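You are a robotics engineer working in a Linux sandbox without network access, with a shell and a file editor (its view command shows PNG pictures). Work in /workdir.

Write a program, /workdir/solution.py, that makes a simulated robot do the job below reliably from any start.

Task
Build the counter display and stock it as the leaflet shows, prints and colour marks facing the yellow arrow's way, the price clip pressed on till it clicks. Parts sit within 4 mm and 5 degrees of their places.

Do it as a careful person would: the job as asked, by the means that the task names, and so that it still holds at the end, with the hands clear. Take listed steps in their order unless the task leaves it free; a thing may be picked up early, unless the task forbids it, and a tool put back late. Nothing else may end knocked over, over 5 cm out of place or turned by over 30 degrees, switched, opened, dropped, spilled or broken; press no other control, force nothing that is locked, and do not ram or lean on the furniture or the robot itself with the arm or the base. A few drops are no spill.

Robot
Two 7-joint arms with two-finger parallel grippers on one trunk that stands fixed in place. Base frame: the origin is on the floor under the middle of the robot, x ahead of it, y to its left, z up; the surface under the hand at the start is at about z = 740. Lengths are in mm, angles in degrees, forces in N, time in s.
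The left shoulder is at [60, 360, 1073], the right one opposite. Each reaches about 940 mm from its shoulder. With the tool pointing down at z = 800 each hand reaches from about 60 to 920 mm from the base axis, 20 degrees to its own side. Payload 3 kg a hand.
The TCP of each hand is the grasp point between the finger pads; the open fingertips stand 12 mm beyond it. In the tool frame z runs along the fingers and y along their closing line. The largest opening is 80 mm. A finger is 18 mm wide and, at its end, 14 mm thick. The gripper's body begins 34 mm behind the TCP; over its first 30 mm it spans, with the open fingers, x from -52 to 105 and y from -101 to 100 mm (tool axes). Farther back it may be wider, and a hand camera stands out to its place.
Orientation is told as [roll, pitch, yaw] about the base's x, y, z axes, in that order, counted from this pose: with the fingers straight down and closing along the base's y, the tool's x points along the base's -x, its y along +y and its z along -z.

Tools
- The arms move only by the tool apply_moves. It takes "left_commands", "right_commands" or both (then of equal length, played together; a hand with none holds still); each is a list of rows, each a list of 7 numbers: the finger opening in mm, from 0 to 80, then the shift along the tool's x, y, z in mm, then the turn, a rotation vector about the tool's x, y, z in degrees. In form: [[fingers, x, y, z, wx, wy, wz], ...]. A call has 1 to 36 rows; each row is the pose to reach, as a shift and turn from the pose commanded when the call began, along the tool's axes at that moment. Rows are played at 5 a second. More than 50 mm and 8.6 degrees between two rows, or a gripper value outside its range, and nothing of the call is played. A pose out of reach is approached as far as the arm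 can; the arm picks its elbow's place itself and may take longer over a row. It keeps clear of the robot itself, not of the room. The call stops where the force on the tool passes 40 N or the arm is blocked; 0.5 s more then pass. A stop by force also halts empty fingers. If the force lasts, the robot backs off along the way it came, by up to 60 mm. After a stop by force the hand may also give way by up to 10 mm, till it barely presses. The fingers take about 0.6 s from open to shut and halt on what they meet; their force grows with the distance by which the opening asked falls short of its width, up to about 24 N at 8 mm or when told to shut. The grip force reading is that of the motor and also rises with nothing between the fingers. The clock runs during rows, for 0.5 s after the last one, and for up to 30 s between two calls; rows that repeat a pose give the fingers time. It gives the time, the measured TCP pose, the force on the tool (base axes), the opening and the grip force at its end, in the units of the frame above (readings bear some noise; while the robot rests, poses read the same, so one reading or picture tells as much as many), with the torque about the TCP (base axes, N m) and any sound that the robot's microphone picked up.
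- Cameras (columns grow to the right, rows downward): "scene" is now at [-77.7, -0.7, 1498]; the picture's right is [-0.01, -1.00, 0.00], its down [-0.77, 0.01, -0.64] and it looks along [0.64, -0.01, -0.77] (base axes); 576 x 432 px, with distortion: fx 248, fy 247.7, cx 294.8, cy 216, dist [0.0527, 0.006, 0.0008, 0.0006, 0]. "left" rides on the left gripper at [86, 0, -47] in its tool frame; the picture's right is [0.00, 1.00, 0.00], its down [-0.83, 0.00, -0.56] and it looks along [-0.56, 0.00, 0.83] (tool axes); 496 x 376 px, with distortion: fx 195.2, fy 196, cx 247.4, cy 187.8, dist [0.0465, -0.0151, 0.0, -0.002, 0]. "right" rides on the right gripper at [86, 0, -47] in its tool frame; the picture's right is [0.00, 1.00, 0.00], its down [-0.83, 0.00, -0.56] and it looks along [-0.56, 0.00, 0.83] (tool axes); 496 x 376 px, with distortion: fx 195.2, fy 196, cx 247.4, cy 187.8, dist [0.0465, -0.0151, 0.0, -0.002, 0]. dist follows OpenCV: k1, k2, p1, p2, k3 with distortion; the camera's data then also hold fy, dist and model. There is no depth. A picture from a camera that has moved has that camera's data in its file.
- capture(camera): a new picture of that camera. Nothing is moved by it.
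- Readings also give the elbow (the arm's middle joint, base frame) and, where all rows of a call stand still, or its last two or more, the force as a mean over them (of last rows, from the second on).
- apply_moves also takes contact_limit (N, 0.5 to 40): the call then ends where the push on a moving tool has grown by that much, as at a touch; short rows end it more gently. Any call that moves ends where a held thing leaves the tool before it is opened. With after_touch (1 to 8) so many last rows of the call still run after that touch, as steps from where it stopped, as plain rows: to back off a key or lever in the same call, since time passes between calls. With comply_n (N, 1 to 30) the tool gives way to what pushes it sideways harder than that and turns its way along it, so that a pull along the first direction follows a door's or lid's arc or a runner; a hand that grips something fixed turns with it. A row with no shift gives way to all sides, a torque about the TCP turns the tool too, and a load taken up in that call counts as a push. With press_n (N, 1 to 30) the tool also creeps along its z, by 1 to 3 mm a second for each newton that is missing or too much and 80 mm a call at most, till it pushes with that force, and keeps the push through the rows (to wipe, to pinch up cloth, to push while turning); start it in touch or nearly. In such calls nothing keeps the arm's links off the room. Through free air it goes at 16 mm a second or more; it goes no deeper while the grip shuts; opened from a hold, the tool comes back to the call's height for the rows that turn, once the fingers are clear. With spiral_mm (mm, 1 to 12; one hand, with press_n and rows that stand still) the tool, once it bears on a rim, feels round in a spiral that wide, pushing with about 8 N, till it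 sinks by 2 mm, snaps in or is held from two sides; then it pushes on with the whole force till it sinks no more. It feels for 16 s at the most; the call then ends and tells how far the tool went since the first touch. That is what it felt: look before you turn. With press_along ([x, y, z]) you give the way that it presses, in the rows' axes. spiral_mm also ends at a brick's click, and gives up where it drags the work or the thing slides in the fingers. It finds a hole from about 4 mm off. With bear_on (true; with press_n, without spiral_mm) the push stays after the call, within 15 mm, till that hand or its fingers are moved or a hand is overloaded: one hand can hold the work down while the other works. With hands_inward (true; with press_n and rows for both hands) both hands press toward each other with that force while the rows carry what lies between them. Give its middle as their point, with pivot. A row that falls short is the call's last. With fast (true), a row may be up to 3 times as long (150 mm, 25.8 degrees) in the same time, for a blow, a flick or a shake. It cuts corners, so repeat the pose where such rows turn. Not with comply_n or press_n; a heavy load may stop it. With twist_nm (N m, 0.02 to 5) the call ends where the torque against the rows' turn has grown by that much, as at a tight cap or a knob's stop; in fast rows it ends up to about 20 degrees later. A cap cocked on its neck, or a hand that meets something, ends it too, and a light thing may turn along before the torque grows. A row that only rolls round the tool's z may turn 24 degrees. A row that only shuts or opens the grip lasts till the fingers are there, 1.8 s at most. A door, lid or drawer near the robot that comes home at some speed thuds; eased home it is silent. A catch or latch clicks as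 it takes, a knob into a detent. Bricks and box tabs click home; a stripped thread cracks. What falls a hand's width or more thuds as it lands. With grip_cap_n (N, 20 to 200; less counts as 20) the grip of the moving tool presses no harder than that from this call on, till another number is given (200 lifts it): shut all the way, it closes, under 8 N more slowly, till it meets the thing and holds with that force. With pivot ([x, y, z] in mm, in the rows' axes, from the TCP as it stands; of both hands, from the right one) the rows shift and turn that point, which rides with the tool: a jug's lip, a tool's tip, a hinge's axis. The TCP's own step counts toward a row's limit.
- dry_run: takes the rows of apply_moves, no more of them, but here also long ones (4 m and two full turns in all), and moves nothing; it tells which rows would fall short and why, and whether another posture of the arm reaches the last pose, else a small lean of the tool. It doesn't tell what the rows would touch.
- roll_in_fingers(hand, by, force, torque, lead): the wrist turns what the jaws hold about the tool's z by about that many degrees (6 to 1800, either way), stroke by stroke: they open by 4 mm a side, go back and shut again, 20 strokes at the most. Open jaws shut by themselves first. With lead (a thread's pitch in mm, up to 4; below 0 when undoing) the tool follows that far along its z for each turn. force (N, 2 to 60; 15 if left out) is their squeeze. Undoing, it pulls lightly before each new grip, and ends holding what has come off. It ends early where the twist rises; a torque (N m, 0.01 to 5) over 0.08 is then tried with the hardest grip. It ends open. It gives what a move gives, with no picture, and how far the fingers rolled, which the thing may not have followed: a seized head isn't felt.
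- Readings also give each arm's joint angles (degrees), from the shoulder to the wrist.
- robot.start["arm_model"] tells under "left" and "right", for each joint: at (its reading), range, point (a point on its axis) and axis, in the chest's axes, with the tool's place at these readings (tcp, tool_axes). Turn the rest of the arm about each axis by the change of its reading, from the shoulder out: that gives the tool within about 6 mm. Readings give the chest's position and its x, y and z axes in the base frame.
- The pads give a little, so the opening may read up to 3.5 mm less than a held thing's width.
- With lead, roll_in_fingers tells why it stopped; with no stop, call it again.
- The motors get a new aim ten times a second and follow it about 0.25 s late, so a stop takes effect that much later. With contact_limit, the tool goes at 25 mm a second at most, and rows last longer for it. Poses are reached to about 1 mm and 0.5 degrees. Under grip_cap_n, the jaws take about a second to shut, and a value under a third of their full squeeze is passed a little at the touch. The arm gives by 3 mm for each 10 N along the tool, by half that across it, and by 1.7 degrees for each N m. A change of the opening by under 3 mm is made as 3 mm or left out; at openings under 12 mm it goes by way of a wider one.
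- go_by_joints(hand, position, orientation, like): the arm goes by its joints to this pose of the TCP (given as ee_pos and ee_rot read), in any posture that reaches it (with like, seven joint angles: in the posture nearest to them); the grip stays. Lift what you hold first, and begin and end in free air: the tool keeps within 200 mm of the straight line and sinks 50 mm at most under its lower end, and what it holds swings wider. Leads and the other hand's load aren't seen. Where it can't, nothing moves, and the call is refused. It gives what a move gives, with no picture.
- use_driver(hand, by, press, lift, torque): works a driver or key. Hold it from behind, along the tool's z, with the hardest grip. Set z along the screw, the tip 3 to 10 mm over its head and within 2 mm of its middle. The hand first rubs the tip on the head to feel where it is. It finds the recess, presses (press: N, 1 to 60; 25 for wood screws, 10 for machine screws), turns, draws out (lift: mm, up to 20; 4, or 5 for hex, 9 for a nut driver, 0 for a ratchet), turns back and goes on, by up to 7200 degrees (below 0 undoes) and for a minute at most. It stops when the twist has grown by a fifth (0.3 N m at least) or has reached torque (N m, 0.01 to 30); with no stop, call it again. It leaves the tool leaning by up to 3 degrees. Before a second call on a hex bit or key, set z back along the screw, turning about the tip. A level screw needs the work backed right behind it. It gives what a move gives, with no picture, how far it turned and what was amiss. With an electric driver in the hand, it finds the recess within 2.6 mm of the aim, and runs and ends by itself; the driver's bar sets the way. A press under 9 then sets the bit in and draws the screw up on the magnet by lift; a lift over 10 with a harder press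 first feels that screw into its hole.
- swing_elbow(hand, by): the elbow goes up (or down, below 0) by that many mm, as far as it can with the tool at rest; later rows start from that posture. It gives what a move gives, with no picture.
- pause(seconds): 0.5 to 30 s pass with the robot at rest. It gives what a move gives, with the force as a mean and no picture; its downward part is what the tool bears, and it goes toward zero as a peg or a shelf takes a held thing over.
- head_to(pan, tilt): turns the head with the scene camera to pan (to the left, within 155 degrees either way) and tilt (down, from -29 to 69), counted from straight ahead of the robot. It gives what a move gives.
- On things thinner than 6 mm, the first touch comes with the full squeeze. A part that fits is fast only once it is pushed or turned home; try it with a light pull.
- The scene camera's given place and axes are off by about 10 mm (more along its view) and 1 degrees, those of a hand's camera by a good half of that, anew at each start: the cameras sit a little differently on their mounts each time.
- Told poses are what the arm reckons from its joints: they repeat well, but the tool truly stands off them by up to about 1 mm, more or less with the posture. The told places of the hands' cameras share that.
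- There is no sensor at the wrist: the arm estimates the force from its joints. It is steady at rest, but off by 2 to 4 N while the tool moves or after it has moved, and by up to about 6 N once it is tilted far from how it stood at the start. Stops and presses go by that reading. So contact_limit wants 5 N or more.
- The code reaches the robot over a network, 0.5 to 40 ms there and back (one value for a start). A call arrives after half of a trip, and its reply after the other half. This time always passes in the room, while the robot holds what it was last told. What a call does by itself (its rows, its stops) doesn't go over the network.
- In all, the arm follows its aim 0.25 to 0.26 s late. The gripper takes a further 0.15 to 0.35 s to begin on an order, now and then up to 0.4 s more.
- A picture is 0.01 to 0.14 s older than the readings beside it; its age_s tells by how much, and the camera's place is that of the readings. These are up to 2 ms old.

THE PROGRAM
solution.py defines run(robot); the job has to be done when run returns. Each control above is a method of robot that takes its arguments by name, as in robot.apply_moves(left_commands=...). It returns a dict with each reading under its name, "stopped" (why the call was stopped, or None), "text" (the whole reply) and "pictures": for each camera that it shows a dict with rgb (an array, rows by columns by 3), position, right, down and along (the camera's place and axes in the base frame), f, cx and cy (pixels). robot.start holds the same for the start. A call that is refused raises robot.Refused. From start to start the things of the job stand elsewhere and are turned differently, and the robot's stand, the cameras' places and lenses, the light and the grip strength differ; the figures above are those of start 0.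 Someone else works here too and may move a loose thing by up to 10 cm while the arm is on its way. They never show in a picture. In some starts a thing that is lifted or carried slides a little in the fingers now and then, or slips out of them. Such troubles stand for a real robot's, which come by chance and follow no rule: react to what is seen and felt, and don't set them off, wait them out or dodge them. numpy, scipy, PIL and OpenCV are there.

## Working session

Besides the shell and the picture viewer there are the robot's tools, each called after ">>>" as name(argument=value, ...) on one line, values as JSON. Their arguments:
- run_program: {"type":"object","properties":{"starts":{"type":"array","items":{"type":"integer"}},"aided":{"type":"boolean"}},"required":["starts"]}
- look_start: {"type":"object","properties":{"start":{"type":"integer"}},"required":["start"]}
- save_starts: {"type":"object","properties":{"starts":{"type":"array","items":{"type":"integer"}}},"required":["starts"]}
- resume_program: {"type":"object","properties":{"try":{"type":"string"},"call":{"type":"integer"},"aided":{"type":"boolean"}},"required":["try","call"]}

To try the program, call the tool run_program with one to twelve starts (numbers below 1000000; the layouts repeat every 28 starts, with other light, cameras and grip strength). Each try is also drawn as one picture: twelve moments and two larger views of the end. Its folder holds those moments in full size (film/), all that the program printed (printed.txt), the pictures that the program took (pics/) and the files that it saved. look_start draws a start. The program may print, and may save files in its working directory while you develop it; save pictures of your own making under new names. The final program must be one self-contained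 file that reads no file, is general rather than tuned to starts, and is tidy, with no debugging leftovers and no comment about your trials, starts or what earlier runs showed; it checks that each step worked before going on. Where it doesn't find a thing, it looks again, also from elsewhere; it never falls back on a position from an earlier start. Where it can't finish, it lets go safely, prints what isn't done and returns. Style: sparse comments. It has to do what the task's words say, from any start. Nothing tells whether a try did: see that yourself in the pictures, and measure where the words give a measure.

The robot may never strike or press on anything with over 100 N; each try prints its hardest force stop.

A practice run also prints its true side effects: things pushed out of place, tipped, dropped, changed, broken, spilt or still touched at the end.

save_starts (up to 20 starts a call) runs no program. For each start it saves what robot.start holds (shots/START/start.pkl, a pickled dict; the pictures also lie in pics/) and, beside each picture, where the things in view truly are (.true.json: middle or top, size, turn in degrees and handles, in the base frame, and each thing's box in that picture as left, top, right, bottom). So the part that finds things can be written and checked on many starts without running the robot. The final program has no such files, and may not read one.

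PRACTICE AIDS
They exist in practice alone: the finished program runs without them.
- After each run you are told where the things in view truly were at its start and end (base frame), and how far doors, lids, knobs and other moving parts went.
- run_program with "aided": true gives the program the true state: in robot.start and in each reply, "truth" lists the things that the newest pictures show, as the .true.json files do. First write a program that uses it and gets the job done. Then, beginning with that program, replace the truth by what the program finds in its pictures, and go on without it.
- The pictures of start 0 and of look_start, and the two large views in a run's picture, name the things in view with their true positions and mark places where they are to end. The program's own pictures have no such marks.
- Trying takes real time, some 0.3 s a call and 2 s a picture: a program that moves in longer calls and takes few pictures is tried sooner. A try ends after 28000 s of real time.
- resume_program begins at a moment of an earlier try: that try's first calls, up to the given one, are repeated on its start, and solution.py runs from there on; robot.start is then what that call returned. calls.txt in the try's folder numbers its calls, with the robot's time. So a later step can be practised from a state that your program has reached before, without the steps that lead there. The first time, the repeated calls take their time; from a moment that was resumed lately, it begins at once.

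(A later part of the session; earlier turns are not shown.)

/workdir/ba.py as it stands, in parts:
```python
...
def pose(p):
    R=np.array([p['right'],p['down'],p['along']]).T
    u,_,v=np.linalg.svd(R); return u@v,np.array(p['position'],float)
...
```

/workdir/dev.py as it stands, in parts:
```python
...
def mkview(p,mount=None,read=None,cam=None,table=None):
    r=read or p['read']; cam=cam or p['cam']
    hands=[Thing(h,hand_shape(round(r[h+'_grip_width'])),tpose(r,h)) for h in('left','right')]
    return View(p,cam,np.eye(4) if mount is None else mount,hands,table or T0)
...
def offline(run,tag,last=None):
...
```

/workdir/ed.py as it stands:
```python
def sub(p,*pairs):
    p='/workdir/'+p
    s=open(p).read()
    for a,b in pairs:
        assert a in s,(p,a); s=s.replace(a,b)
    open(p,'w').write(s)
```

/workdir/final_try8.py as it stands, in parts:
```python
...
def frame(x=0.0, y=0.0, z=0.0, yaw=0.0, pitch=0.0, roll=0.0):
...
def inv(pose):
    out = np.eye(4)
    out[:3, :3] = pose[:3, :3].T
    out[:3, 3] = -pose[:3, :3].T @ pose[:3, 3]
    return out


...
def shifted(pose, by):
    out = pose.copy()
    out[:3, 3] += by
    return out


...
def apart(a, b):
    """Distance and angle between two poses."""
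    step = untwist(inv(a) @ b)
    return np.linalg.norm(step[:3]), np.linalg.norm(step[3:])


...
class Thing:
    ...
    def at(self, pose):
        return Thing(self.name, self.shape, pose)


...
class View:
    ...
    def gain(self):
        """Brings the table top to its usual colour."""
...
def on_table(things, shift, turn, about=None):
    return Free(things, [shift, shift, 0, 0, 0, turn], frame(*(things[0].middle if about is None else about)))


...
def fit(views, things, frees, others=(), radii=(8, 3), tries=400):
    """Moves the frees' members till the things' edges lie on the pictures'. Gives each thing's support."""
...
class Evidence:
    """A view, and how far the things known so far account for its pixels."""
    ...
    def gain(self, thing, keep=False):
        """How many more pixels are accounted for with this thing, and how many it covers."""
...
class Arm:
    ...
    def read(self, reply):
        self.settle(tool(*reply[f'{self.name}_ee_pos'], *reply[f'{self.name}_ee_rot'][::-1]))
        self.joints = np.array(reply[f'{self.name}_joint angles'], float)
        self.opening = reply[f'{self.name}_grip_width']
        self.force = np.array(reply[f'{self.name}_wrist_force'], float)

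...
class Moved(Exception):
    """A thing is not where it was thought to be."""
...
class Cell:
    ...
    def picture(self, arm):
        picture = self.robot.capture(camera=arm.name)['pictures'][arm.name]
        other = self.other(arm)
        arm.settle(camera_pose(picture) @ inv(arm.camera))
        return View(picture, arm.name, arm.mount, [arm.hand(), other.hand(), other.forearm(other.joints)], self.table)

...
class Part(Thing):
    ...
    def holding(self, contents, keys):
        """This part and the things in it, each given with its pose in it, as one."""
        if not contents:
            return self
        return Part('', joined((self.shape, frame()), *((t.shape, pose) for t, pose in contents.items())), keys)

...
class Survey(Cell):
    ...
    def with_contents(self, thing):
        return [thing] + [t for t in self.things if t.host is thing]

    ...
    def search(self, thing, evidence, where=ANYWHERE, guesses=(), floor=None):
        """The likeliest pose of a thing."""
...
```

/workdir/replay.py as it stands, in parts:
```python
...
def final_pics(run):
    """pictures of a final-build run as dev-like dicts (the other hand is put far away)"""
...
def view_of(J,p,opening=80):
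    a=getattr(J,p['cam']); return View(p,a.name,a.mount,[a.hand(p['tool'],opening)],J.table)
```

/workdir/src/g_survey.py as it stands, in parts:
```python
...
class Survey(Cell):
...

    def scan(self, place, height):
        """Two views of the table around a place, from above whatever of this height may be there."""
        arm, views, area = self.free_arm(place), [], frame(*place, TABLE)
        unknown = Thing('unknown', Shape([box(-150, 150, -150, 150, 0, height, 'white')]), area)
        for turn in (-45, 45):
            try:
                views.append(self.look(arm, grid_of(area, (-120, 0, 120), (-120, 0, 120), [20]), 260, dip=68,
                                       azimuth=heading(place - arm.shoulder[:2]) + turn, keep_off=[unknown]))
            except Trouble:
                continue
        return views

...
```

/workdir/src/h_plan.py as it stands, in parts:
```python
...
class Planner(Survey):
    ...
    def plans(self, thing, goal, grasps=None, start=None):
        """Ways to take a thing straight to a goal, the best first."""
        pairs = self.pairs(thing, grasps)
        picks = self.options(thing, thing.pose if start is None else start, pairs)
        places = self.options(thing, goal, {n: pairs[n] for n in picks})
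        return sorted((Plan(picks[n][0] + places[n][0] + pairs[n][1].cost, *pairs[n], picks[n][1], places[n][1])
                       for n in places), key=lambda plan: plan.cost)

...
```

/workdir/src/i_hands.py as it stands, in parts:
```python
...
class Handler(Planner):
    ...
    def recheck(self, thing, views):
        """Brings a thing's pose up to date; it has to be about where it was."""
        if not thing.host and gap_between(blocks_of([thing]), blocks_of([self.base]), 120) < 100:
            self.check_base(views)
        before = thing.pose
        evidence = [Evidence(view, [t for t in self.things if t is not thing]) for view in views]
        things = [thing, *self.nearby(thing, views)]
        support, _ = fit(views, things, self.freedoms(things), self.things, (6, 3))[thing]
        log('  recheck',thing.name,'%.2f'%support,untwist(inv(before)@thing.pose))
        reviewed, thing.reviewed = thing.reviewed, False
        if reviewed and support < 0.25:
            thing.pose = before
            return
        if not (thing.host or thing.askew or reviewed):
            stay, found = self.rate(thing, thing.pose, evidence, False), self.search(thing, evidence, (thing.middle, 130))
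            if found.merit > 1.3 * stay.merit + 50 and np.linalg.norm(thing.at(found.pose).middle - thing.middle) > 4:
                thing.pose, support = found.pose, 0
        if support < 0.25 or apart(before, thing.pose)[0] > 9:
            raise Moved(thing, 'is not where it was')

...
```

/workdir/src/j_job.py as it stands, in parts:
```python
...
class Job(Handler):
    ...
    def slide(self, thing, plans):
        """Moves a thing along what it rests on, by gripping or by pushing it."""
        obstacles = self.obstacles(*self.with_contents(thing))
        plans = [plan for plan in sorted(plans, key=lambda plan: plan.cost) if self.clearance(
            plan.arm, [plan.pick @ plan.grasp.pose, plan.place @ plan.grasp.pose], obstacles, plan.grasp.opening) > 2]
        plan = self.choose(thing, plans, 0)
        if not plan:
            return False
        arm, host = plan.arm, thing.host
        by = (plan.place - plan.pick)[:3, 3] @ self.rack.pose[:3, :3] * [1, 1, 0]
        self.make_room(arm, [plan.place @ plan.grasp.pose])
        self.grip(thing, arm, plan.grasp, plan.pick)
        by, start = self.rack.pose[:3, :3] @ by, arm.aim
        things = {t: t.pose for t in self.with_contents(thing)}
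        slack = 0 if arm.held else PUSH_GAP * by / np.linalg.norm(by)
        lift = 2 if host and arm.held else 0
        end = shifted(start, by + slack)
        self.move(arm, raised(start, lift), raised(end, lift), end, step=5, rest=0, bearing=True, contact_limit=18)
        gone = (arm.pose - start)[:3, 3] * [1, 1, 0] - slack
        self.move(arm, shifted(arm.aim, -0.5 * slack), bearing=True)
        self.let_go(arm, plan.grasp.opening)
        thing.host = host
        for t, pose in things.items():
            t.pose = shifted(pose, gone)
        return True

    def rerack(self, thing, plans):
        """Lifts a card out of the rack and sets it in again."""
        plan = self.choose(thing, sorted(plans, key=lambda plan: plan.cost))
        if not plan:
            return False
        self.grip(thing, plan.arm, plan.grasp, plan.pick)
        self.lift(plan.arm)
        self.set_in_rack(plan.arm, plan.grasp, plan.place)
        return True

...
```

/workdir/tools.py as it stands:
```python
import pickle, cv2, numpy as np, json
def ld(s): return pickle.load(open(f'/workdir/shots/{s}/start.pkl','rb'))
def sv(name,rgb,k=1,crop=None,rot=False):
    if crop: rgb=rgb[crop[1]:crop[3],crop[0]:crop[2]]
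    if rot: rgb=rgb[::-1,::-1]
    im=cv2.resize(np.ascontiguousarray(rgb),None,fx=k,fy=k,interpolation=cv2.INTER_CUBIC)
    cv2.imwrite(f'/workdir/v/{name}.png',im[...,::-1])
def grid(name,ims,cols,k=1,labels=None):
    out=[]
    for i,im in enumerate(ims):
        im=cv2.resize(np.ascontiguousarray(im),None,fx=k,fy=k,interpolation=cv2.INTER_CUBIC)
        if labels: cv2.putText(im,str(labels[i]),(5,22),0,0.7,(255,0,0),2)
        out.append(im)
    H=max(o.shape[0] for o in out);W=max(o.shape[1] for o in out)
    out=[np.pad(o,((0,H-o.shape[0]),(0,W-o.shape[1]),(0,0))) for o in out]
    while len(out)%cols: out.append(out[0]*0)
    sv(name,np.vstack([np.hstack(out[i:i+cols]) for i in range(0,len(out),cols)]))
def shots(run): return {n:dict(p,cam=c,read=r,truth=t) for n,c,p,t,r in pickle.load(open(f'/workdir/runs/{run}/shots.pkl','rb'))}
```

```bash
cd /workdir && cat dev.py | head -120; echo ------; cat replay.py | head -80; echo -----; cat xa.py; echo ----; cat devstate.py; grep -n "recheck\|slide\|grip" runs/077_start305/printed.txt | head; ls runs | tail -16; nproc
```

```text
import warnings; warnings.filterwarnings('ignore','Gimbal')
import glob, pickle, time, json
from tools import sv, grid, shots, ld
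for f in sorted(glob.glob('/workdir/src/[a-y]_*.py')): exec(compile(open(f).read(),f,'exec'))
np.set_printoptions(precision=2,suppress=True,linewidth=170)
T0=ConvexHull(rectangle(200,1000,-750,750))
def tpose(r,h): return frame(*r[h+'_ee_pos'],*r[h+'_ee_rot'][::-1])@DOWN
def mkview(p,mount=None,read=None,cam=None,table=None):
    r=read or p['read']; cam=cam or p['cam']
    hands=[Thing(h,hand_shape(round(r[h+'_grip_width'])),tpose(r,h)) for h in('left','right')]
    return View(p,cam,np.eye(4) if mount is None else mount,hands,table or T0)
def overlay(v,things,others=(),k=2,crop=None,flip=True):
    e=Edges(v,things,[o for o in others if o not in things],3,2.0)
    im=cv2.resize(np.clip(v.image,0,255).astype('u1'),None,fx=k,fy=k,interpolation=cv2.INTER_CUBIC)
    m=(e.strength*np.exp(-.5*(e.place/.8)**2)).max(1,initial=0)
    for p,q in zip(e.pixels,m): cv2.circle(im,tuple(int(round(c)) for c in (p+.5)*k-.5),0 if k<3 else 1,(0,255,0) if q>.3 else (255,0,0),-1)
    if crop is not None: im=im[int(crop[1]*k):int(crop[3]*k),int(crop[0]*k):int(crop[2]*k)]
    return im[::-1,::-1] if flip and v.camera!='scene' else im
def render(v,things):
    px=np.mgrid[0:v.size[1],0:v.size[0]].reshape(2,-1).T[:,::-1].astype(float)
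    d,o,m,f=cast(v.pose[:3,3],v.rays(px),things+v.hands)
    return shade(m,f).reshape(v.size[1],v.size[0],3).astype('u1'),m.reshape(v.size[::-1]),f[:,2].reshape(v.size[::-1])
def pstr(P):
    r=Rotation.from_matrix(P[:3,:3]).as_euler('xyz',degrees=True)
    return '(%.1f %.1f %.1f | yaw %.2f p %.2f r %.2f)'%(*P[:3,3],r[2],r[1],r[0])
def fitdims(builder,kw,things,views,others,iters=3,prior=1.5):
    """fit builder's keyword dims given poses"""
    kw=dict(kw); names=list(kw)
    for it in range(iters):
        sh=[builder(i,**kw) for i in range(len(things))]
        for t,s in zip(things,sh): t.shape=s
        sets=[Edges(v,things,[o for o in others if o not in things],4,2.5) for v in views]
        J=[]
        alt=[[builder(i,**dict(kw,**{n:kw[n]+ (.002 if abs(kw[n])<1 and kw[n]!=0 else .05)})) for i in range(len(things))] for n in names]
        for e in sets:
            j=np.zeros((len(e.owner),len(names)))
            for i,t in enumerate(things):
                r=e.owner==i
                for k in range(len(names)):
                    en=alt[k][i].ends[e.edge[r]]; P=en[:,0]+e.share[r,None]*(en[:,1]-en[:,0])
                    j[r,k]=((e.view.project(apply(t.pose,P))-e.pixels[r])*e.normal[r]).sum(1)/.05*prior
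            J.append(j)
        st,m,inf=settle(np.vstack(J),np.vstack([e.strength for e in sets]),np.vstack([e.place for e in sets]),np.zeros(len(names)),np.zeros(len(names)),3)
        for n,s in zip(names,st): kw[n]+=s*prior*(.04 if abs(kw[n])<1 and kw[n]!=0 else 1)
    for i,t in enumerate(things): t.shape=builder(i,**kw)
    print(things[0].name,', '.join('%s=%.2f(%.2f)'%(n,kw[n],s) for n,s in zip(names,np.sqrt(np.diag(np.linalg.inv(inf)))*prior)),'match %.2f'%m.mean())
    return kw
def defaults(f):
    import inspect
    return {k:p.default for k,p in inspect.signature(f).parameters.items() if p.default is not inspect._empty}
LOG=[]
def log(*a): LOG.append(' '.join(map(str,a)))
class Fake:
    class Refused(Exception): pass
    def __init__(s,st): s.start=st
    def dry_run(s,**k): return {'text':''}
def truth(s): return json.load(open(f'/workdir/shots/{s%28}/pics/000_scene.true.json'))['things']
def off(P,mid,T,name):
    c=[t for t in T if t['name']==name]; m=apply(P,mid)
    if not c: return None
    t=min(c,key=lambda t:np.linalg.norm(m-t['centre'])); return np.r_[m-t['centre'],wrap(heading(P[:,0])-t['yaw'])]
def pics(run): return [pickle.load(open(f,'rb')) for f in sorted(glob.glob(f'/workdir/runs/{run}/p[0-9]*.pkl'))]
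def pic(run,i): return pickle.load(open(f'/workdir/runs/{run}/p{i:03d}.pkl','rb'))
def show(run,idx,cols=4,k=.7,name='a'): grid(name,[pic(run,i)['rgb'][::-1,::-1] for i in idx],cols,k,labels=list(idx))

def offline(run,tag,last=None):
    run=sorted(glob.glob(f'/workdir/runs/{run}*'))[0]
    st=pickle.load(open(f'{run}/state_{tag}.pkl','rb')); s0=ld(0)
    start={**s0,**st.get('last',{}),**(last or {})}
    J=Job(Fake(start))
    for n,p,h,pl,*su in st['things']: J.put(J.part[n],p,h and J.part[h],pl); J.part[n].askew=(su+[False,False])[1]
    L=J.part['leaflet']
    if L.pose[2,2]>.99: L.pose=L.pose@frame(0,0,5,roll=-30.7)
    for a,s in zip(J.arms,st['arms']): a.mount,a.camera,a.asked,a.aim,a.moves=s
    for a,(n,g,w) in zip(J.arms,st.get('held',[])): a.held,a.grip,a.width=n and J.part[n],g,w
    J.overviews=[]; J.table=st.get('table',J.table); J.bench.pose=frame(*J.tray.pose[:2,3]-[228,0],TABLE); J.table=ConvexHull(np.maximum(J.table.points,[J.tray.pose[0,3]-208,-np.inf]))
    for a,(im,p) in zip(J.arms,st['over']):
        v=View(s0['pictures'][a.name],a.name,np.eye(4),[],J.table); v.image,v.pose=im,p; J.overviews.append(v)
    return J
def sight_state(run,n):
    """J, arm, hosts, views, truth for a dumped sight"""
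    run=sorted(glob.glob(f'/workdir/runs/{run}*'))[0]; d=pickle.load(open(f'{run}/sight_{n:03d}.pkl','rb')); J=offline(run.split('/')[-1],0); J.things=[]
    for nm,p,h,pl in d['things']: J.put(J.part[nm],p,h and J.part[h],pl)
    arm=getattr(J,d['arm']); views=[]
    for a,p,j in zip(J.arms,d['poses'],d['joints']): a.pose,a.joints=p,j
    arm.held,arm.grip=J.part[d['held']],d['grip']
    if abs(d['shape']-1).max()>1e-6: arm.held.shape=joined((arm.held.usual,np.diag([*d['shape'],1])))
    for i in range(n-d['nv'],n):
        p=pickle.load(open(f'{run}/p{i:03d}.pkl','rb'))
        for a in J.arms: a.opening=p['read'][a.name+'_grip_width']
        a=getattr(J,p['cam']); o=J.other(a); views.append(View(p,a.name,a.mount,[a.hand(),o.hand(),o.forearm(o.joints)],J.table))
    return J,arm,[J.part[h] for h in d['hosts']],views,p['truth'],d
def zoom(v,things,others,at,w=60,k=4):
    c=v.project(at); x0,y0=int(np.clip(c[0]-w,0,v.size[0]-2*w)),int(np.clip(c[1]-w,0,v.size[1]-2*w))
    return overlay(v,things,others,k,(x0,y0,x0+2*w,y0+2*w))
------
from dev import *
class Stop(Exception): pass
def replayer(run):
    P=pics(run); st=dict(ld(int(run.split('start')[1])%28)); st.update(P[0]['read']); J=Job(Fake(st)); it=iter(P)
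    def picture(arm):
        p=next(it); assert p['cam']==arm.name,(p['cam'],arm.name)
        for a in J.arms: a.read(p['read'])
        o=J.other(arm); return View(p,arm.name,arm.mount,[arm.hand(),o.hand(),o.forearm(o.joints)],J.table)
    J.picture=picture; J.move=J.travel=J.aim_at=lambda *a,**k:None
    return J
def final_pics(run):
    """pictures of a final-build run as dev-like dicts (the other hand is put far away)"""
    s0=ld(0); out={}
    for f in sorted(glob.glob(f'/workdir/runs/{run}/pics/*.json')):
        n,cam=f.split('/')[-1][:-5].split('_')[:2]
        if cam not in('left','right') or n=='000': continue
        p=json.load(open(f)); p['rgb']=cv2.imread(f[:-5]+'.png')[...,::-1].copy(); p['cam']=cam
        T=camera_pose(p)@inv(inv(tpose(s0,cam))@camera_pose(s0['pictures'][cam])); o='left' if cam=='right' else 'right'
        r={k:v for k,v in s0.items() if k not in('pictures',)}; r[cam+'_ee_pos']=T[:3,3]; r[cam+'_ee_rot']=Rotation.from_matrix((T@DOWN)[:3,:3]).as_euler('xyz',degrees=True); r[o+'_ee_pos']=[300,900*(1 if o=='left' else -1),1400]
        p['read']=r; p['tool']=T; out[int(n)]=p
    return out
def final_survey(run):
    global pics
    P=final_pics(run); pics=lambda _:list(P.values()); J=replayer(run); J.survey(); return J,P
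def view_of(J,p,opening=80):
    a=getattr(J,p['cam']); return View(p,a.name,a.mount,[a.hand(p['tool'],opening)],J.table)
-----
_load=load_state
def load_state(J,path):
    _load(J,path)
    for a in J.arms: a.aim=a.pose; a.asked=round(a.opening)
----
import os,traceback
def save_state(J,tag):
    st=dict(bench=J.bench.pose,table=J.table,n=J.robot.n,np=J.robot.np,things=[(t.name,t.pose,t.host and t.host.name,t.play,t.sure,t.askew) for t in J.things],arms=[(a.mount,a.camera,a.asked,a.aim,a.moves) for a in J.arms],
            last={k:v for k,v in J.robot.last.items() if k not in('pictures','truth')},model=J.robot.start['arm_model'],held=[(a.held and a.held.name,a.grip,getattr(a,'width',0)) for a in J.arms],
            over=[(v.image,v.pose) for v in getattr(J,'overviews',[])])
    _pk.dump(st,open('state_%s.pkl'%tag,'wb'))
def load_state(J,path):
    st=_pk.load(open(path,'rb'))
    for n,p,h,pl,*su in st['things']: J.put(J.part[n],p,h and J.part[h],pl); J.part[n].sure,J.part[n].askew=(su+[False,False])[:2]
    L=J.part['leaflet']
    if L.pose[2,2]>.99: L.pose=L.pose@frame(0,0,5,roll=-30.7)
    for a,s in zip(J.arms,st['arms']): a.mount,a.camera,a.asked,a.aim,a.moves=s
    J.robot.n=st['n']; J.overviews=[]; J.bench.pose=frame(*J.tray.pose[:2,3]-[228,0],TABLE); J.table=ConvexHull(np.maximum(st["table"].points,[J.tray.pose[0,3]-208,-np.inf]))
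    for a,(im,p) in zip(J.arms,st['over']):
        v=View(J.robot.start['pictures'][a.name],a.name,np.eye(4),[],J.table); v.image,v.pose=im,p; J.overviews.append(v)

_sight=Job.sight
def _sight2(J,arm,hosts,views):
    d=dict(np=J.robot.np,nv=len(views),cams=[v.camera for v in views],arm=arm.name,held=arm.held.name,hosts=[h.name for h in hosts],grip=arm.grip,poses=[a.pose for a in J.arms],joints=[a.joints for a in J.arms],
        things=[(t.name,t.pose,t.host and t.host.name,t.play) for t in J.things],shape=(arm.held.shape.high-arm.held.shape.low)/(arm.held.usual.high-arm.held.usual.low))
    r=_sight(J,arm,hosts,views); d['after']={t.name:t.pose for t in J.things}
    _pk.dump(d,open('sight_%03d.pkl'%d['np'],'wb')); return r
Job.sight=_sight2
073_start250
074_start244
075_start239
076_start251
076_start300
076_start301
076_start302
076_start303
076_start304
076_start305
076_start306
076_start307
076_start308
076_start309
076_start310
077_start305
2
```

```bash
cd /workdir && grep -n "def holding" -A14 src/*.py; grep -n "def with_contents" -A4 src/*.py; grep -n "def crosswise" -A16 src/*.py; grep -n "def review" -A16 src/g_survey.py; grep -n "IN_RACK" src/*.py; grep -n "def rack" -A22 src/b_models.py; cat runs/076_start305/calls.txt | sed -n 55,95p | cut -c1-150; grep -n "recheck" runs/073_start240/printed.txt | head -8; head -30 runs/073_start240/printed.txt | cut -c1-160; cat devrun.py | head -60
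```

```text
src/g_survey.py:48:    def holding(self, contents, keys):
src/g_survey.py-49-        """This part and the things in it, each given with its pose in it, as one."""
src/g_survey.py-50-        if not contents:
src/g_survey.py-51-            return self
src/g_survey.py-52-        return Part('', joined((self.shape, frame()), *((t.shape, pose) for t, pose in contents.items())), keys)
src/g_survey.py-53-
src/g_survey.py-54-    def freedom(self, scale=1.0):
src/g_survey.py-55-        """How it may have moved: within its play where something holds it, else along the top it stands on."""
src/g_survey.py-56-        if self.host:
src/g_survey.py-57-            return Free([self], np.multiply(self.play, scale))
src/g_survey.py-58-        return loosely(self, 2 * scale, 1.5 * scale, self.askew)
src/g_survey.py-59-
src/g_survey.py-60-
src/g_survey.py-61-def all_parts():
src/g_survey.py-62-    half, flip = frame(yaw=180), frame(pitch=180)
src/g_survey.py:104:    def with_contents(self, thing):
src/g_survey.py-105-        return [thing] + [t for t in self.things if t.host is thing]
src/g_survey.py-106-
src/g_survey.py-107-    def freedoms(self, things, scale=1.0):
src/g_survey.py-108-        """Each thing may move in its own way, and with what holds it."""
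src/c_vision.py:255:def crosswise(views, things, others):
src/c_vision.py-256-    """The support of the edges that run along the first thing's x or along its y, whichever is less."""
src/c_vision.py-257-    sets = [Edges(view, things, [t for t in others if t not in things], 2.5) for view in views]
src/c_vision.py-258-    match = np.concatenate([(e.strength * np.exp(-0.5 * (e.place / 0.8) ** 2)).max(1, initial=0) for e in sets])
src/c_vision.py-259-    runs = (np.vstack([e.along for e in sets]) @ things[0].pose[:3, :2]) ** 2
src/c_vision.py-260-    return ((match @ runs + 10) / (runs.sum(0) + 20)).min()
src/c_vision.py-261-
src/c_vision.py-262-
src/c_vision.py-263-def promising(jacobian, strength, tries):
src/c_vision.py-264-    """The few random steps that bring most edges near a step in colour."""
src/c_vision.py-265-    some = slice(None, None, 1 + len(strength) // 500)
src/c_vision.py-266-    wide = cv2.blur(cv2.dilate(strength[some].astype(np.float32), np.ones((1, 5))), (3, 1))
src/c_vision.py-267-    wide = np.pad(wide, ((0, 0), (1, 1)))
src/c_vision.py-268-    random = np.random.default_rng(0)
src/c_vision.py-269-    steps = random.normal(size=(tries, jacobian.shape[1]))
src/c_vision.py-270-    for scale in (0.3, 0.12, 0):
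src/c_vision.py-271-        index = np.clip(np.rint(steps @ jacobian[some].T / Edges.PITCH) + wide.shape[1] // 2, 0, wide.shape[1] - 1)
371:    def review(self, thing):
372-        """Two close views of the faces of a thing that stands upright."""
373-        arm = self.free_arm(thing.middle)
374-        ahead = heading(thing.pose[:, (thing.shape.high - thing.shape.low)[:2].argmin()])
375-        return [self.look(arm, thing.corners, 130 + thing.shape.radius, azimuth=ahead + turn, dip=40, either=True)
376-                for turn in (-30, 30)]
377-
378-    def still_there(self, thing):
379-        """Whether a second look shows a thing in what holds it, or the base or the rack where it was."""
380-        things, views = [thing, thing.host] if thing.host else self.with_contents(thing), self.review(thing)
381-        before = {t: t.pose for t in self.things}
382-        support, _ = fit(views, things, self.freedoms([thing], 1.5), self.things, (8, 3))[thing]
383-        log('  still there',thing.name,'%.2f %.2f'%(support,crosswise(views, things, self.things)))
384-        thing.reviewed = support > 0.35 if thing.host else crosswise(views, things, self.things) > 0.3
385-        if not thing.reviewed:
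386-            for t, pose in before.items():
387-                t.pose = pose
src/g_survey.py:7:IN_RACK = {'brace': (2, 0.5, 0, 1, 0, 0.3), 'header': (2, 0.5, 0, 1, 0, 0.3), 'near wing': (0.5, 2, 0, 0, 1, 0.3),
src/g_survey.py:225:                self.put(part, thing.pose @ pose, *((thing, IN_RACK[part.name]) if thing is self.rack else ()))
src/g_survey.py:319:            self.put(clip, clip.pose, self.rack, IN_RACK['clip'])
src/i_hands.py:316:        self.insert(arm, grasp, Seat(lambda: self.rack.pose @ place, 15, [self.rack], IN_RACK[arm.held.name]), frame())
104:def rack_shape(w=139.5, front=-129.7, back=100.0, fin=-90.0, thick=2.0, left=-5.0, right=115.0, high=25.7,
105-               stand=-80.0, tall=29.0, comb=50.0, wide=8.0, teeth=15.0):
106-    parts = [box(-w, w, front, back, -PLATE, 0, 'plate'), box(left, right, fin - thick, fin + thick, 0, high, 'wood'),
107-             box(stand - 30, stand + 30, fin - thick, fin + thick, 0, tall, 'wood')]
108-    slots = [-52.0, *CARD_SLOTS.values(), 87.0]
109-    for x in (-comb, comb):
110-        parts += [box(x - wide, x + wide, a + 2.5, b - 2.5, 0, teeth, 'wood') for a, b in zip(slots, slots[1:])]
111-    return Shape(parts)
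112-
113-
114-def tray_shape(w=145.0, front=-160.0, back=169.0, u=140.0, near=-155.0, far=-45.0, h=12.0):
115-    return Shape([box(-w, w, front, back, -PLATE, 0, 'plate'), box(-u, u, near, far, 0, h, 'wood')])
116-
117-
118-def leaflet_shape():
119-    return Shape([box(-211.7, 211.7, 0, 3, 0, 304, 'paper')], [(-215, 215, -2.5, 160, -10, 307)])
120-
121-
122-def bench_shape():
123-    """The table top, its bin, the shelves and the wall, from the table's near edge before the tray."""
124-    return Shape([box(-90, 1300, -1000, 1400, -80, 0, 'table'), box(170, 620, 860, 1250, 0, 110, 'white'),
125-                  box(520, 1300, -1000, 1400, 615, 1200, 'white'), box(780, 1300, -1000, 1400, 0, 615, 'white')])
126-
55 105.9 s capture
56 107.0 s apply_moves
57 110.6 s apply_moves
58 111.9 s apply_moves
59 116.8 s apply_moves
60 117.8 s apply_moves
61 119.1 s apply_moves
62 120.5 s apply_moves
63 121.6 s apply_moves
64 121.8 s dry_run
65 126.1 s apply_moves
66 127.4 s apply_moves
67 127.5 s dry_run
68 129.0 s apply_moves
69 129.1 s dry_run
70 134.2 s apply_moves
71 134.2 s capture
72 135.1 s apply_moves
73 139.1 s apply_moves
74 140.4 s apply_moves
75 141.7 s apply_moves
76 141.8 s dry_run
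77 146.3 s apply_moves
78 147.2 s dry_run
79 152.5 s apply_moves
80 154.1 s apply_moves
81 155.8 s apply_moves
82 155.8 s capture
83 155.9 s capture
84 158.2 s apply_moves
85 158.2 s capture
86 158.3 s capture
87 160.6 s apply_moves
88 160.6 s capture
89 160.7 s capture
90 165.4 s dry_run
91 170.5 s apply_moves
92 171.9 s apply_moves
93 171.9 s dry_run
94 174.2 s apply_moves
95 175.1 s dry_run
Looking again, as the lip balm tier is not where it was.


# ---- dev wrapper
import warnings; warnings.filterwarnings('ignore','Gimbal')
import pickle as _pk, time as _tm
np.set_printoptions(precision=1,suppress=True,linewidth=200)
_LOG=open('log.txt','a')
def log(*a): print(*a,file=_LOG,flush=True)
def pstr(P):
    r=Rotation.from_matrix(P[:3,:3]).as_euler('xyz',degrees=True)
    return '(%.1f %.1f %.1f | %.1f %.1f %.1f)'%(*P[:3,3],r[2],r[1],r[0])
class Spy:
    def __init__(s,r): s.r=r; s.start=r.start; s.Refused=r.Refused; s.n=0; s.last=r.start; s.np=0
    def fill(s):
        s.start=dict(s.start,pictures={h:s.r.capture(camera=h)['pictures'][h] for h in('left','right')}); return s
    def __getattr__(s,name):
        f=getattr(s.r,name)
        def g(**kw):
            t=_tm.time(); o=f(**kw); s.n+=1
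            if name=='capture':
                p=dict(o['pictures'][kw['camera']]); p['rgb']=np.array(p['rgb']); p['cam']=kw['camera']; p['truth']=o.get('truth')
                p['read']={k:v for k,v in s.last.items() if k not in('pictures','text','truth')}
                _pk.dump(p,open('p%03d.pkl'%s.np,'wb')); log('#%d capture %s -> p%03d'%(s.n,kw['camera'],s.np)); s.np+=1
            elif name=='dry_run': log('#%d dry'%s.n,o['text'][:150].replace('\n',' '))
            else:
                s.last=o; h=kw.get('hand') or ('left' if 'left_commands' in kw else 'right')
                snd=[l for l in o['text'].split('\n') if l.startswith('heard')]
                log('#%d %s %s t%.0f n%d'%(s.n,name[:5],h[0],o['time'],len(kw.get(h+'_commands',[]))),o[h+'_ee_pos'],o[h+'_ee_rot'][::-1],'w',o[h+'_grip_width'],'F',o[h+'_wrist_force'],{k:v for k,v in kw.items() if 'commands' not in k and k not in('position','orientation','like')} or '',(o['stopped'] or '')[:STOPLEN],*snd)
            return o
        return g
STOPLEN=90
```

```bash
cd /workdir && grep -n "capture\|recheck" runs/073_start240/log.txt | grep -B1 recheck | head -24; ls runs/073_start240 | head -30 | tr '\n' ' '; ls runs/076_start305/pics | sed -n 1,60p | tr '\n' ' '
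cat > t_rack.py <<'EOF'
from replay import *
import sys,re
def scan(J,things,views,way):
    lead=things[0]
    whole=lead.holding({t:inv(lead.pose)@t.pose for t in things[1:]},None)
    ev=[Evidence(v,[t for t in J.things if t not in things],3) for v in views]
    by=np.arange(-96,97,6)
    g=np.array([sum(e.gain(whole.at(shifted(lead.pose,b*way)))[0] for e in ev) for b in by])
    return by[g.argmax()],g.max(),g[by==0][0]
if __name__=='__main__':
    J=offline('077_start305',0); P=final_pics('076_start305'); print(sorted(P)[:30])
    J.header.pose=J.rack.pose@frame(-100)
    for n in sorted(P):
        if 66<n<90:
            v=view_of(J,P[n]); t=time.time()
            print(n,P[n]['cam'],'rack',scan(J,[t for t in J.with_contents(J.rack) if t is not J.header],[v],J.rack.pose[:3,0]),'clip',scan(J,[J.clip],[v],J.rack.pose[:3,0]),'%.1fs'%(time.time()-t))
EOF
python t_rack.py
```

```text
124:#57 capture left -> p014
126:  recheck clip 0.72 [-0.3  0.   0.9  0.   0.2  0. ]
--
145:#71 capture left -> p016
147:  recheck clip 0.61 [ 0.5  0.  -0.3  0.  -0.1 -0. ]
--
167:#86 capture left -> p018
169:  recheck clip 0.71 [0.5 0.  0.7 0.  0.  0. ]
--
241:#143 capture left -> p026
242:  recheck near wing 0.43 [-1.4  0.3  0.   0.   0.1  0.1]
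--
285:#173 capture left -> p033
286:  recheck far wing 0.56 [ 0.1 -0.  -0.   0.   0.   0.2]
--
328:#202 capture left -> p040
329:  recheck header 0.58 [-0.8  0.3 -0.  -0.1  0.   0. ]
343:#215 capture left -> p041
344:  recheck brace 0.45 [-0.  -0.4 -0.   0.1  0.  -0. ]
--
386:#244 capture right -> p048
388:  recheck lip balm tier 0.05 [ 1.5  0.4  0.   0.   0.  -0.2]
--
414:#259 capture right -> p052
calls.txt film film.png log.txt p000.pkl p001.pkl p002.pkl p003.pkl p004.pkl p005.pkl p006.pkl p007.pkl p008.pkl p009.pkl p010.pkl p011.pkl p012.pkl p013.pkl p014.pkl p015.pkl p016.pkl p017.pkl p018.pkl p019.pkl p020.pkl p021.pkl p022.pkl p023.pkl p024.pkl p025.pkl 000_left.json 000_left.png 000_right.json 000_right.png 000_scene.json 000_scene.png 005_left.json 005_left.png 009_right.json 009_right.png 012_left.json 012_left.png 016_left.json 016_left.png 022_left.json 022_left.png 026_left.json 026_left.png 031_left.json 031_left.png 034_left.json 034_left.png 040_right.json 040_right.png 044_right.json 044_right.png 047_right.json 047_right.png 052_right.json 052_right.png 055_right.json 055_right.png 059_right.json 059_right.png 066_right.json 066_right.png 086_left.json 086_left.png 099_right.json 099_right.png 1007_right.json 1007_right.png 1008_left.json 1008_left.png 100_left.json 100_left.png 1010_right.json 1010_right.png 1011_left.json 1011_left.png 1013_right.json 1013_right.png 1014_left.json 1014_left.png 102_right.json 102_right.png 103_left.json 103_left.png 1043_right.json 1043_right.png [5, 9, 12, 16, 22, 26, 31, 34, 40, 44, 47, 52, 55, 59, 66, 86, 99, 100, 102, 103, 106, 107, 145, 146, 148, 149, 152, 153, 183, 184]
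86 left rack (np.int64(-42), np.float64(19321.489733245326), np.float64(5639.076516831776)) clip (np.int64(-42), np.float64(2769.9213343153588), np.float64(1053.950993544151)) 0.5s
```

```bash
cd /workdir && cat > t_rack2.py <<'EOF'
from t_rack import *
import os
runs=[r for p in sys.argv[1:] for r in sorted(glob.glob(f'runs/{p}*'))]
for R in runs:
    run=R.split('/')[-1]
    if not os.path.exists(R+'/log.txt'): continue
    lines=open(R+'/log.txt').read().split('\n'); rech=[]; last=None
    for l in lines:
        m=re.search(r'-> p(\d+)',l)
        if m: last=int(m[1])
        m=re.match(r'  recheck (.*?) (\d\.\d\d) ',l)
        if m: rech.append((last,m[1],float(m[2])))
    for k in (0,1,2,3,16,17):
        if not os.path.exists(f'{R}/state_{k}.pkl'): continue
        n0=pickle.load(open(f'{R}/state_{k}.pkl','rb'))['np']
        r=[x for x in rech if x[0]>=n0][:1]
        if not r: continue
        n,name,sup=r[0]; J=offline(run,k); t=J.part[name]
        if t.host is not J.rack and t is not J.rack: continue
        p=pic(run,n); a=getattr(J,p['cam']); v=mkview(p,a.mount,table=J.table); way=J.rack.pose[:3,0]
        A=scan(J,J.with_contents(J.rack),[v],way); B=scan(J,[t],[v],way)
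        flag='  <<<' if abs(A[0])>6 or abs(B[0])>6 else ''
        print(run,k,name,'p%d'%n,sup,'rack %d %.0f %.0f'%A,'| alone %d %.0f %.0f'%B,flag,flush=True)
EOF
(timeout 150 python t_rack2.py 073 > o1.txt 2>&1 &) ; timeout 150 python t_rack2.py 071 066 > o2.txt 2>&1; cat o1.txt | cut -c1-120; echo; grep -c . o2.txt; grep "<<<" o2.txt
```

```text
073_start239 1 near wing p186 0.18 rack -96 -1492 -1840 | alone -12 26 24   <<<
073_start239 2 far wing p210 0.66 rack 0 8077 8077 | alone 0 336 336 
073_start239 3 header p219 0.67 rack 0 12052 12052 | alone -84 -108 -579   <<<
073_start240 1 near wing p26 0.43 rack 0 4734 4734 | alone 0 302 302 
073_start240 2 far wing p33 0.56 rack 0 6451 6451 | alone 0 283 283 
073_start240 3 header p40 0.58 rack 0 13881 13881 | alone 0 1074 1074 
073_start240 16 header p132 0.66 rack 0 7143 7143 | alone 96 -325 -691   <<<
073_start240 17 topper p142 0.64 rack 0 9501 9501 | alone 0 205 205 
073_start241 1 near wing p30 0.41 rack 0 5865 5865 | alone 0 597 597 
073_start241 2 far wing p39 0.56 rack 0 8207 8207 | alone 0 610 610 
073_start241 3 header p46 0.5 rack 0 13115 13115 | alone 0 1492 1492 
073_start241 16 header p128 0.66 rack 0 10823 10823 | alone -6 1587 1569 
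073_start241 17 topper p137 0.64 rack 0 -3267 -3267 | alone 0 136 136 
073_start242 1 near wing p25 0.39 rack 0 3812 3812 | alone 0 365 365 
073_start242 2 far wing p34 0.48 rack 0 5782 5782 | alone 0 196 196 
073_start242 3 brace p41 0.53 rack 0 10055 10055 | alone -6 552 540 
073_start242 16 header p130 0.54 rack 0 8229 8229 | alone -6 1179 1161 
073_start242 17 topper p137 0.42 rack 0 8737 8737 | alone 0 343 343 
073_start243 0 header p14 0.57 rack 0 6393 6393 | alone 0 668 668 
073_start243 1 near wing p19 0.64 rack 0 6045 6045 | alone 0 282 282 
073_start243 2 far wing p26 0.54 rack 0 8457 8457 | alone 0 227 227 
073_start243 3 brace p33 0.53 rack 0 18493 18493 | alone -6 1488 1488 
073_start243 16 header p125 0.82 rack 0 6693 6693 | alone 6 916 914 
073_start243 17 topper p132 0.64 rack 0 8963 8963 | alone 0 262 262 
073_start244 1 near wing p30 0.39 rack 0 3492 3492 | alone 18 -131 -148   <<<
073_start244 2 far wing p37 0.42 rack 0 6998 6998 | alone 0 -17 -17 
073_start244 3 header p44 0.73 rack 0 11505 11505 | alone 0 1258 1258 
073_start245 1 near wing p22 0.62 rack 0 5689 5689 | alone 0 471 471 
073_start245 2 far wing p31 0.71 rack 0 7792 7792 | alone 0 514 514 
073_start245 3 header p38 0.49 rack 0 11517 11517 | alone 0 1220 1220 
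073_start245 16 header p122 0.73 rack 0 8162 8162 | alone 90 -187 -255   <<<
073_start245 17 topper p129 0.53 rack 0 -6835 -6835 | alone 0 245 245 
073_start246 0 header p14 0.51 rack 0 9401 9401 | alone 6 647 638 
073_start246 1 near wing p19 0.64 rack 0 6705 6705 | alone 0 180 180 
073_start246 2 far wing p26 0.66 rack 0 9279 9279 | alone 0 248 248 
073_start246 3 brace p46 0.49 rack 0 12544 12544 | alone 0 857 857 
073_start247 0 header p14 0.64 rack 0 21598 21598 | alone 0 16297 16297 
073_start247 1 near wing p19 0.54 rack 0 5603 5603 | alone 0 252 252 
073_start247 2 far wing p26 0.68 rack 0 9217 9217 | alone 0 303 303 
073_start247 3 brace p33 0.6 rack 0 11432 11432 | alone 0 656 656 
073_start247 16 header p137 0.49 rack 0 10616 10616 | alone 24 1401 1345   <<<
073_start247 17 topper p144 0.55 rack 0 -4491 -4491 | alone 0 234 234 
073_start248 0 header p14 0.61 rack 0 28624 28624 | alone 6 1207 1193 
073_start248 1 near wing p19 0.49 rack 0 5590 5590 | alone 0 333 333 
073_start248 2 far wing p26 0.6 rack 0 9065 9065 | alone 0 650 650 
073_start248 3 brace p33 0.56 rack 0 11802 11802 | alone 0 724 724 
073_start248 16 header p120 0.74 rack 0 12702 12702 | alone 36 492 485   <<<
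073_start248 17 topper p129 0.63 rack 0 -3912 -3912 | alone 0 140 140 
073_start249 0 header p14 0.46 rack 0 28688 28688 | alone 18 1245 1190   <<<
073_start249 1 near wing p19 0.35 rack 0 5438 5438 | alone 0 277 277 
073_start249 2 far wing p28 0.47 rack 0 8087 8087 | alone 0 52 52 
073_start249 3 brace p35 0.32 rack 0 10998 10998 | alone 0 1146 1146 
073_start249 16 header p126 0.75 rack 0 7563 7563 | alone 0 1022 1022 
073_start249 17 topper p136 0.63 rack 0 8365 8365 | alone 0 407 407 
073_start250 1 near wing p24 0.33 rack 0 5110 5110 | alone 0 -159 -159 
073_start250 2 far wing p31 0.34 rack 0 7659 7659 | alone 0 -107 -107 
073_start250 3 header p38 0.68 rack 0 15850 15850 | alone -6 999 995 
073_start250 16 header p128 0.66 rack 0 8959 8959 | alone 36 95 60   <<<
073_start250 17 topper p135 0.61 rack 0 9621 9621 | alone 0 220 220 

129
071_start288 3 brace p33 0.6 rack -96 -8296 -13323 | alone -66 534 465   <<<
071_start288 16 header p136 0.5 rack 0 4206 4206 | alone 96 -169 -682   <<<
071_start291 0 header p14 0.42 rack 0 19807 19807 | alone 96 820 792   <<<
071_start291 16 header p124 0.56 rack 0 -2556 -2556 | alone 90 1112 1055   <<<
071_start292 16 header p122 0.75 rack 0 7877 7877 | alone -30 603 500   <<<
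071_start293 1 near wing p24 0.47 rack 0 4758 4758 | alone -66 328 294   <<<
071_start296 1 near wing p24 0.39 rack 0 5690 5690 | alone -60 301 125   <<<
071_start296 3 header p38 0.74 rack 0 19207 19207 | alone -12 1746 1738   <<<
071_start296 16 header p133 0.77 rack 0 11633 11633 | alone 18 1628 1611   <<<
071_start297 3 header p43 0.73 rack 0 10766 10766 | alone 54 -145 -521   <<<
071_start299 1 near wing p19 0.54 rack 0 5804 5804 | alone -60 255 187   <<<
071_start299 16 header p123 0.57 rack 0 7490 7490 | alone 42 901 853   <<<
066_start264 16 header p132 0.5 rack 0 6941 6941 | alone -42 362 299   <<<
066_start265 1 near wing p26 0.44 rack 0 5453 5453 | alone -66 305 198   <<<
066_start265 16 header p126 0.6 rack 0 8432 8432 | alone -42 335 293   <<<
066_start267 1 near wing p26 0.35 rack 0 3027 3027 | alone 12 195 187   <<<
066_start267 3 header p48 0.4 rack 0 13780 13780 | alone 36 902 868   <<<
066_start268 1 near wing p30 0.41 rack 0 5562 5562 | alone 18 510 481   <<<
066_start268 3 header p44 0.71 rack 0 17191 17191 | alone -12 2056 2036   <<<
066_start268 16 header p140 0.78 rack 0 10552 10552 | alone -48 903 817   <<<
066_start269 1 near wing p29 0.41 rack 0 5714 5714 | alone -54 415 363   <<<
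066_start269 3 header p43 0.32 rack 0 12766 12766 | alone 96 -345 -908   <<<
066_start270 1 near wing p22 0.34 rack 0 3874 3874 | alone 18 308 267   <<<
066_start270 16 header p128 0.29 rack 0 8549 8549 | alone 96 -769 -1198   <<<
066_start271 16 header p124 0.62 rack 0 4713 4713 | alone 72 -469 -971   <<<
066_start272 1 near wing p20 0.42 rack 0 4686 4686 | alone -54 176 90   <<<
066_start272 3 header p34 0.43 rack 0 12624 12624 | alone -84 1043 982   <<<
066_start272 16 header p141 0.53 rack 0 9146 9146 | alone -36 1243 1123   <<<
066_start274 1 near wing p19 0.58 rack 0 6024 6024 | alone 54 -156 -165   <<<
066_start274 16 header p124 0.74 rack 0 7721 7721 | alone -72 585 509   <<<
```

```bash
cd /workdir && cat > e1.py <<'EOF'
from ed import sub
sub('src/g_survey.py',('''    def scan(self, place, height):
''','''    def follow_rack(self, views, *still):
        """Whether the rack has slid along its slots, which fit as well when it has. Some cards may have stayed."""
        rack, way = self.rack, self.rack.pose[:3, 0]
        things = [t for t in self.with_contents(rack) if t not in still]
        others = [t for t in self.things if t not in things]
        whole = rack.holding({t: inv(rack.pose) @ t.pose for t in things[1:]}, None)
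        evidence = [Evidence(view, others, 3) for view in views]
        gains = {by: sum(e.gain(whole.at(shifted(rack.pose, by * way)))[0] for e in evidence) for by in range(-102, 103, 6)}
        by = max(gains, key=gains.get)
        log('  follow rack',by,'%.0f %.0f'%(gains[by],gains[0]))
        if abs(by) <= 6 or gains[by] < 1.15 * max(gains[0], 0) + 1000:
            return False
        for t in things:
            t.pose = shifted(t.pose, by * way)
        fit(views, things, [on_table(things, 3, 1.5)], others, (8, 3))
        return True

    def scan(self, place, height):
'''))
sub('src/i_hands.py',('''        before = thing.pose
        evidence = [Evidence(view, [t for t in self.things if t is not thing]) for view in views]
''','''        if self.rack in (thing, thing.host) and self.follow_rack(views):
            raise Moved(thing, 'has slid with the rack')
        before = thing.pose
        evidence = [Evidence(view, [t for t in self.things if t is not thing]) for view in views]
'''))
sub('src/j_job.py',('''            t.pose = shifted(pose, gone)
        return True
''','''            t.pose = shifted(pose, gone)
        if host is self.rack:
            self.leave_rack(arm, thing)
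        return True

    def leave_rack(self, arm, card):
        """Sees whether a card has dragged the rack along, and moves that back if it went far."""
        place = self.rack.pose
        if self.follow_rack([self.picture(arm)], card) and apart(place, self.rack.pose)[0] > 25:
            print(f'Moving the rack back, as the {card.name} has dragged it along.')
            self.slide(self.rack, self.plans(self.rack, place))
'''))
EOF
python e1.py; grep -n "def drags" -A22 src/h_plan.py; grep -n "def plans" -A28 src/h_plan.py; cat x3.py | head -40; cat cfg.py; cat src/z_run.py; head -30 runs/077_start305/log.txt | cut -c1-170; cat runs/077_start305/calls.txt | head -3
```

```text
343:    def drags(self, thing, goal, grasps, headings):
344-        """Plans that draw a lying thing over the top it lies on, to where it can be taken up."""
345-        obstacles, others = self.obstacles(thing), blocks_of([t for t in self.things if t is not thing])
346-        level = self.bench.at(frame(*thing.middle[:2] - [200, 0], self.floor(thing.middle[None, :2])[0]))
347-        pairs = self.pairs(thing, grasps)
348-        takes = self.pairs(thing, self.first_grasps(thing, thing.pose, [level]))
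349-        starts = self.options(thing, thing.pose, pairs)
350-        starts = {n: starts[n][0] + pairs[n][1].cost for n in starts}
351-        pairs = {n: pairs[n] for n in sorted(starts, key=starts.get)[:16]}
352-
353-        def gap(shift):
354-            return gap_between(blocks_of([thing.at(shifted(thing.pose, shift + 4 * UP))]), others)
355-
356-        plans = []
357-        for far, (toward, turn) in itertools.product(range(30, 200, 10), headings):
358-            way = frame(yaw=toward + turn)
359-            end = shifted(thing.pose, far * way[:3, 0])
360-            under = thing.middle + apply(way, [(0, 0, 0), (far + 20, 0, 0), (far, 15, 0), (far, -15, 0)])
361-            if (len(plans) > 20 or np.ptp(self.floor(under[:, :2])) or not within(self.table, under).all()
362-                    or min(gap(d * way[:3, 0]) for d in range(far, 0, -8)) < min(2, gap(0) - 0.5)):
363-                continue
364-            picks = self.options(thing, shifted(thing.pose, (0.9 * far - 5) * way[:3, 0]), takes)
365-            if not picks:
155:    def plans(self, thing, goal, grasps=None, start=None):
156-        """Ways to take a thing straight to a goal, the best first."""
157-        pairs = self.pairs(thing, grasps)
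158-        picks = self.options(thing, thing.pose if start is None else start, pairs)
159-        places = self.options(thing, goal, {n: pairs[n] for n in picks})
160-        return sorted((Plan(picks[n][0] + places[n][0] + pairs[n][1].cost, *pairs[n], picks[n][1], places[n][1])
161-                       for n in places), key=lambda plan: plan.cost)
162-
163-    def feasible(self, thing, plan, hover=30):
164-        """Whether there is a free way for the whole of a plan, and the arm can follow it. Without hover the thing slides."""
165-        arm, grasp = plan.arm, plan.grasp
166-        pick, place = plan.pick @ grasp.pose, plan.place @ grasp.pose
167-        there = next(self.routes(arm, arm.aim, shifted(pick, 50 * way_up(pick)), self.around(arm), grasp.opening), None)
168-        onward = self.routes(arm, raised(pick, 10), raised(place, hover), self.around(arm, thing), grasp.width,
169-                             (thing, inv(grasp.pose))) if hover else [[]]
170-        return there and any(self.in_reach(arm, [*there, pick, *way, place]) for way in itertools.islice(onward, 2))
171-
172-    def choose(self, thing, plans, hover=30):
173-        """The first plan that works out; an arm that is twisted or finds no way sets out from its place of rest."""
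174-        first, second = ([plan for plan in plans if (plan.arm is plans[0].arm) == same] for same in (True, False))
175-        for count, plan in enumerate(first[:4] + second[:4] + first[:4] + first[4:16:2] + second[4:16:2]):
176-            self.park(self.other(plan.arm))
177-            if plan.arm.wound > 35 or count >= len(first[:4]):
178-                self.park(plan.arm)
179-            if self.feasible(thing, plan, hover):
180-                log('  plan',thing.name,plan.arm.name,'%.1f'%plan.cost,pstr(plan.grasp.pose@DOWN),'of',len(plans))
181-                return plan
182-        return None
183-
def run(robot):
    J=Job(Spy(robot).fill() if RESUME else Spy(robot))
    try:
        if RESUME: load_state(J,'/workdir/runs/%s/state_%d.pkl'%RESUME); J.robot.n+=2
        else: J.survey()
        for i,(thing,seat) in enumerate(J.steps()):
            if RESUME and i<RESUME[1]: continue
            if i>STOP: break
            save_state(J,i); log('== step',i,thing.name,'call',J.robot.n)
            J.install(thing,seat)
        else:
            save_state(J,50); log('== step 50 inspect call',J.robot.n)
            log('NOTE inspect',[t.name for t in J.inspect()])
            J.stand_down(); log('DONE')
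    except Exception as e: log('FAIL',repr(e),' < '.join('%s:%d'%(f.name,f.lineno) for f in traceback.extract_tb(e.__traceback__)[::-1])); save_state(J,99)
RESUME=None; STOP=0; SEED=5; DROP=(); SHIFT={}; RETRIES=RETRIES[:2]; MOST_TROUBLES=1


def run(robot):
    job = Job(robot)
    left = [thing for thing, _ in job.steps()]
    try:
        job.survey()
        for thing, seat in job.steps():
            job.install(thing, seat)
            left.remove(thing)
        left = job.inspect()
    except (Trouble, Moved, robot.Refused) as trouble:
        print(f'Stopped: {trouble}.')
    job.stand_down()
    print(f'Not in place: {", ".join(thing.name for thing in left)}.' if left else 'The display is built and stocked.')
#1 apply l t2 n2 [612.1, 149.1, 1125.1] [0.0, 0.0, 0.0] w 80.0 F [-1.3, 1.2, -0.1]  
#2 apply r t4 n3 [556.2, -325.9, 1125.3] [0.0, 0.0, 0.0] w 80.0 F [-0.9, -0.3, -0.7]  
#3 dry every row is in reach
#4 apply l t5 n5 [455.5, 230.5, 1120.2] [-0.1, 13.7, -0.1] w 80.0 F [-1.6, 1.1, 0.9]  
#5 capture left -> p000
#6 dry every row is in reach
#7 apply r t7 n5 [453.9, -230.3, 1120.1] [0.1, 13.9, -0.2] w 80.0 F [-1.4, 0.0, 0.7]  
#8 capture right -> p001
#9 dry every row is in reach
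#10 apply l t10 n12 [480.5, 89.6, 1119.7] [70.1, -4.1, 0.1] w 80.0 F [-1.9, 1.5, 0.1]  
#11 capture left -> p002
  search  [(6414, 0.76), (1674, 0.51)]
  search  [(8850, 0.63), (1644, 0.31)]
  search  [(0, 0.02), (0, 0.0)]
  search base [(5341, 0.55), (5300, 0.55), (4450, 0.51), (4379, 0.51)]
  search base [(3899, 0.47), (3615, 0.45), (3196, 0.43), (3091, 0.42)]
  search base [(6707, 0.51), (6505, 0.49), (5254, 0.45), (5217, 0.44)]
  search  [(0, 0.14), (0, 0.0)]
  search  [(2201, 0.62), (271, 0.27)]
  search  [(4039, 0.61), (381, 0.26)]
leaflet 0.62 0.72 (689.3 -397.8 745.0 | -72.0 0.0 -30.7)
#12 dry every row is in reach
#13 apply l t18 n11 [472.4, 12.4, 926.9] [15.0, 11.9, 0.0] w 80.0 F [-2.3, 0.3, 0.2]  
#14 capture left -> p003
#15 dry every row is in reach
#16 apply r t21 n9 [429.5, -570.8, 1139.1] [0.1, 0.3, 0.3] w 80.0 F [-1.9, 0.8, 0.5]  
#17 dry every row is in reach
#18 apply l t24 n13 [493.5, -1.4, 925.8] [-60.0, 24.0, -0.4] w 80.0 F [-2.7, 0.0, 1.5]  
#19 capture left -> p004
#20 dry every row is in reach
1 1.4 s apply_moves
2 1.4 s capture
3 1.4 s capture
```

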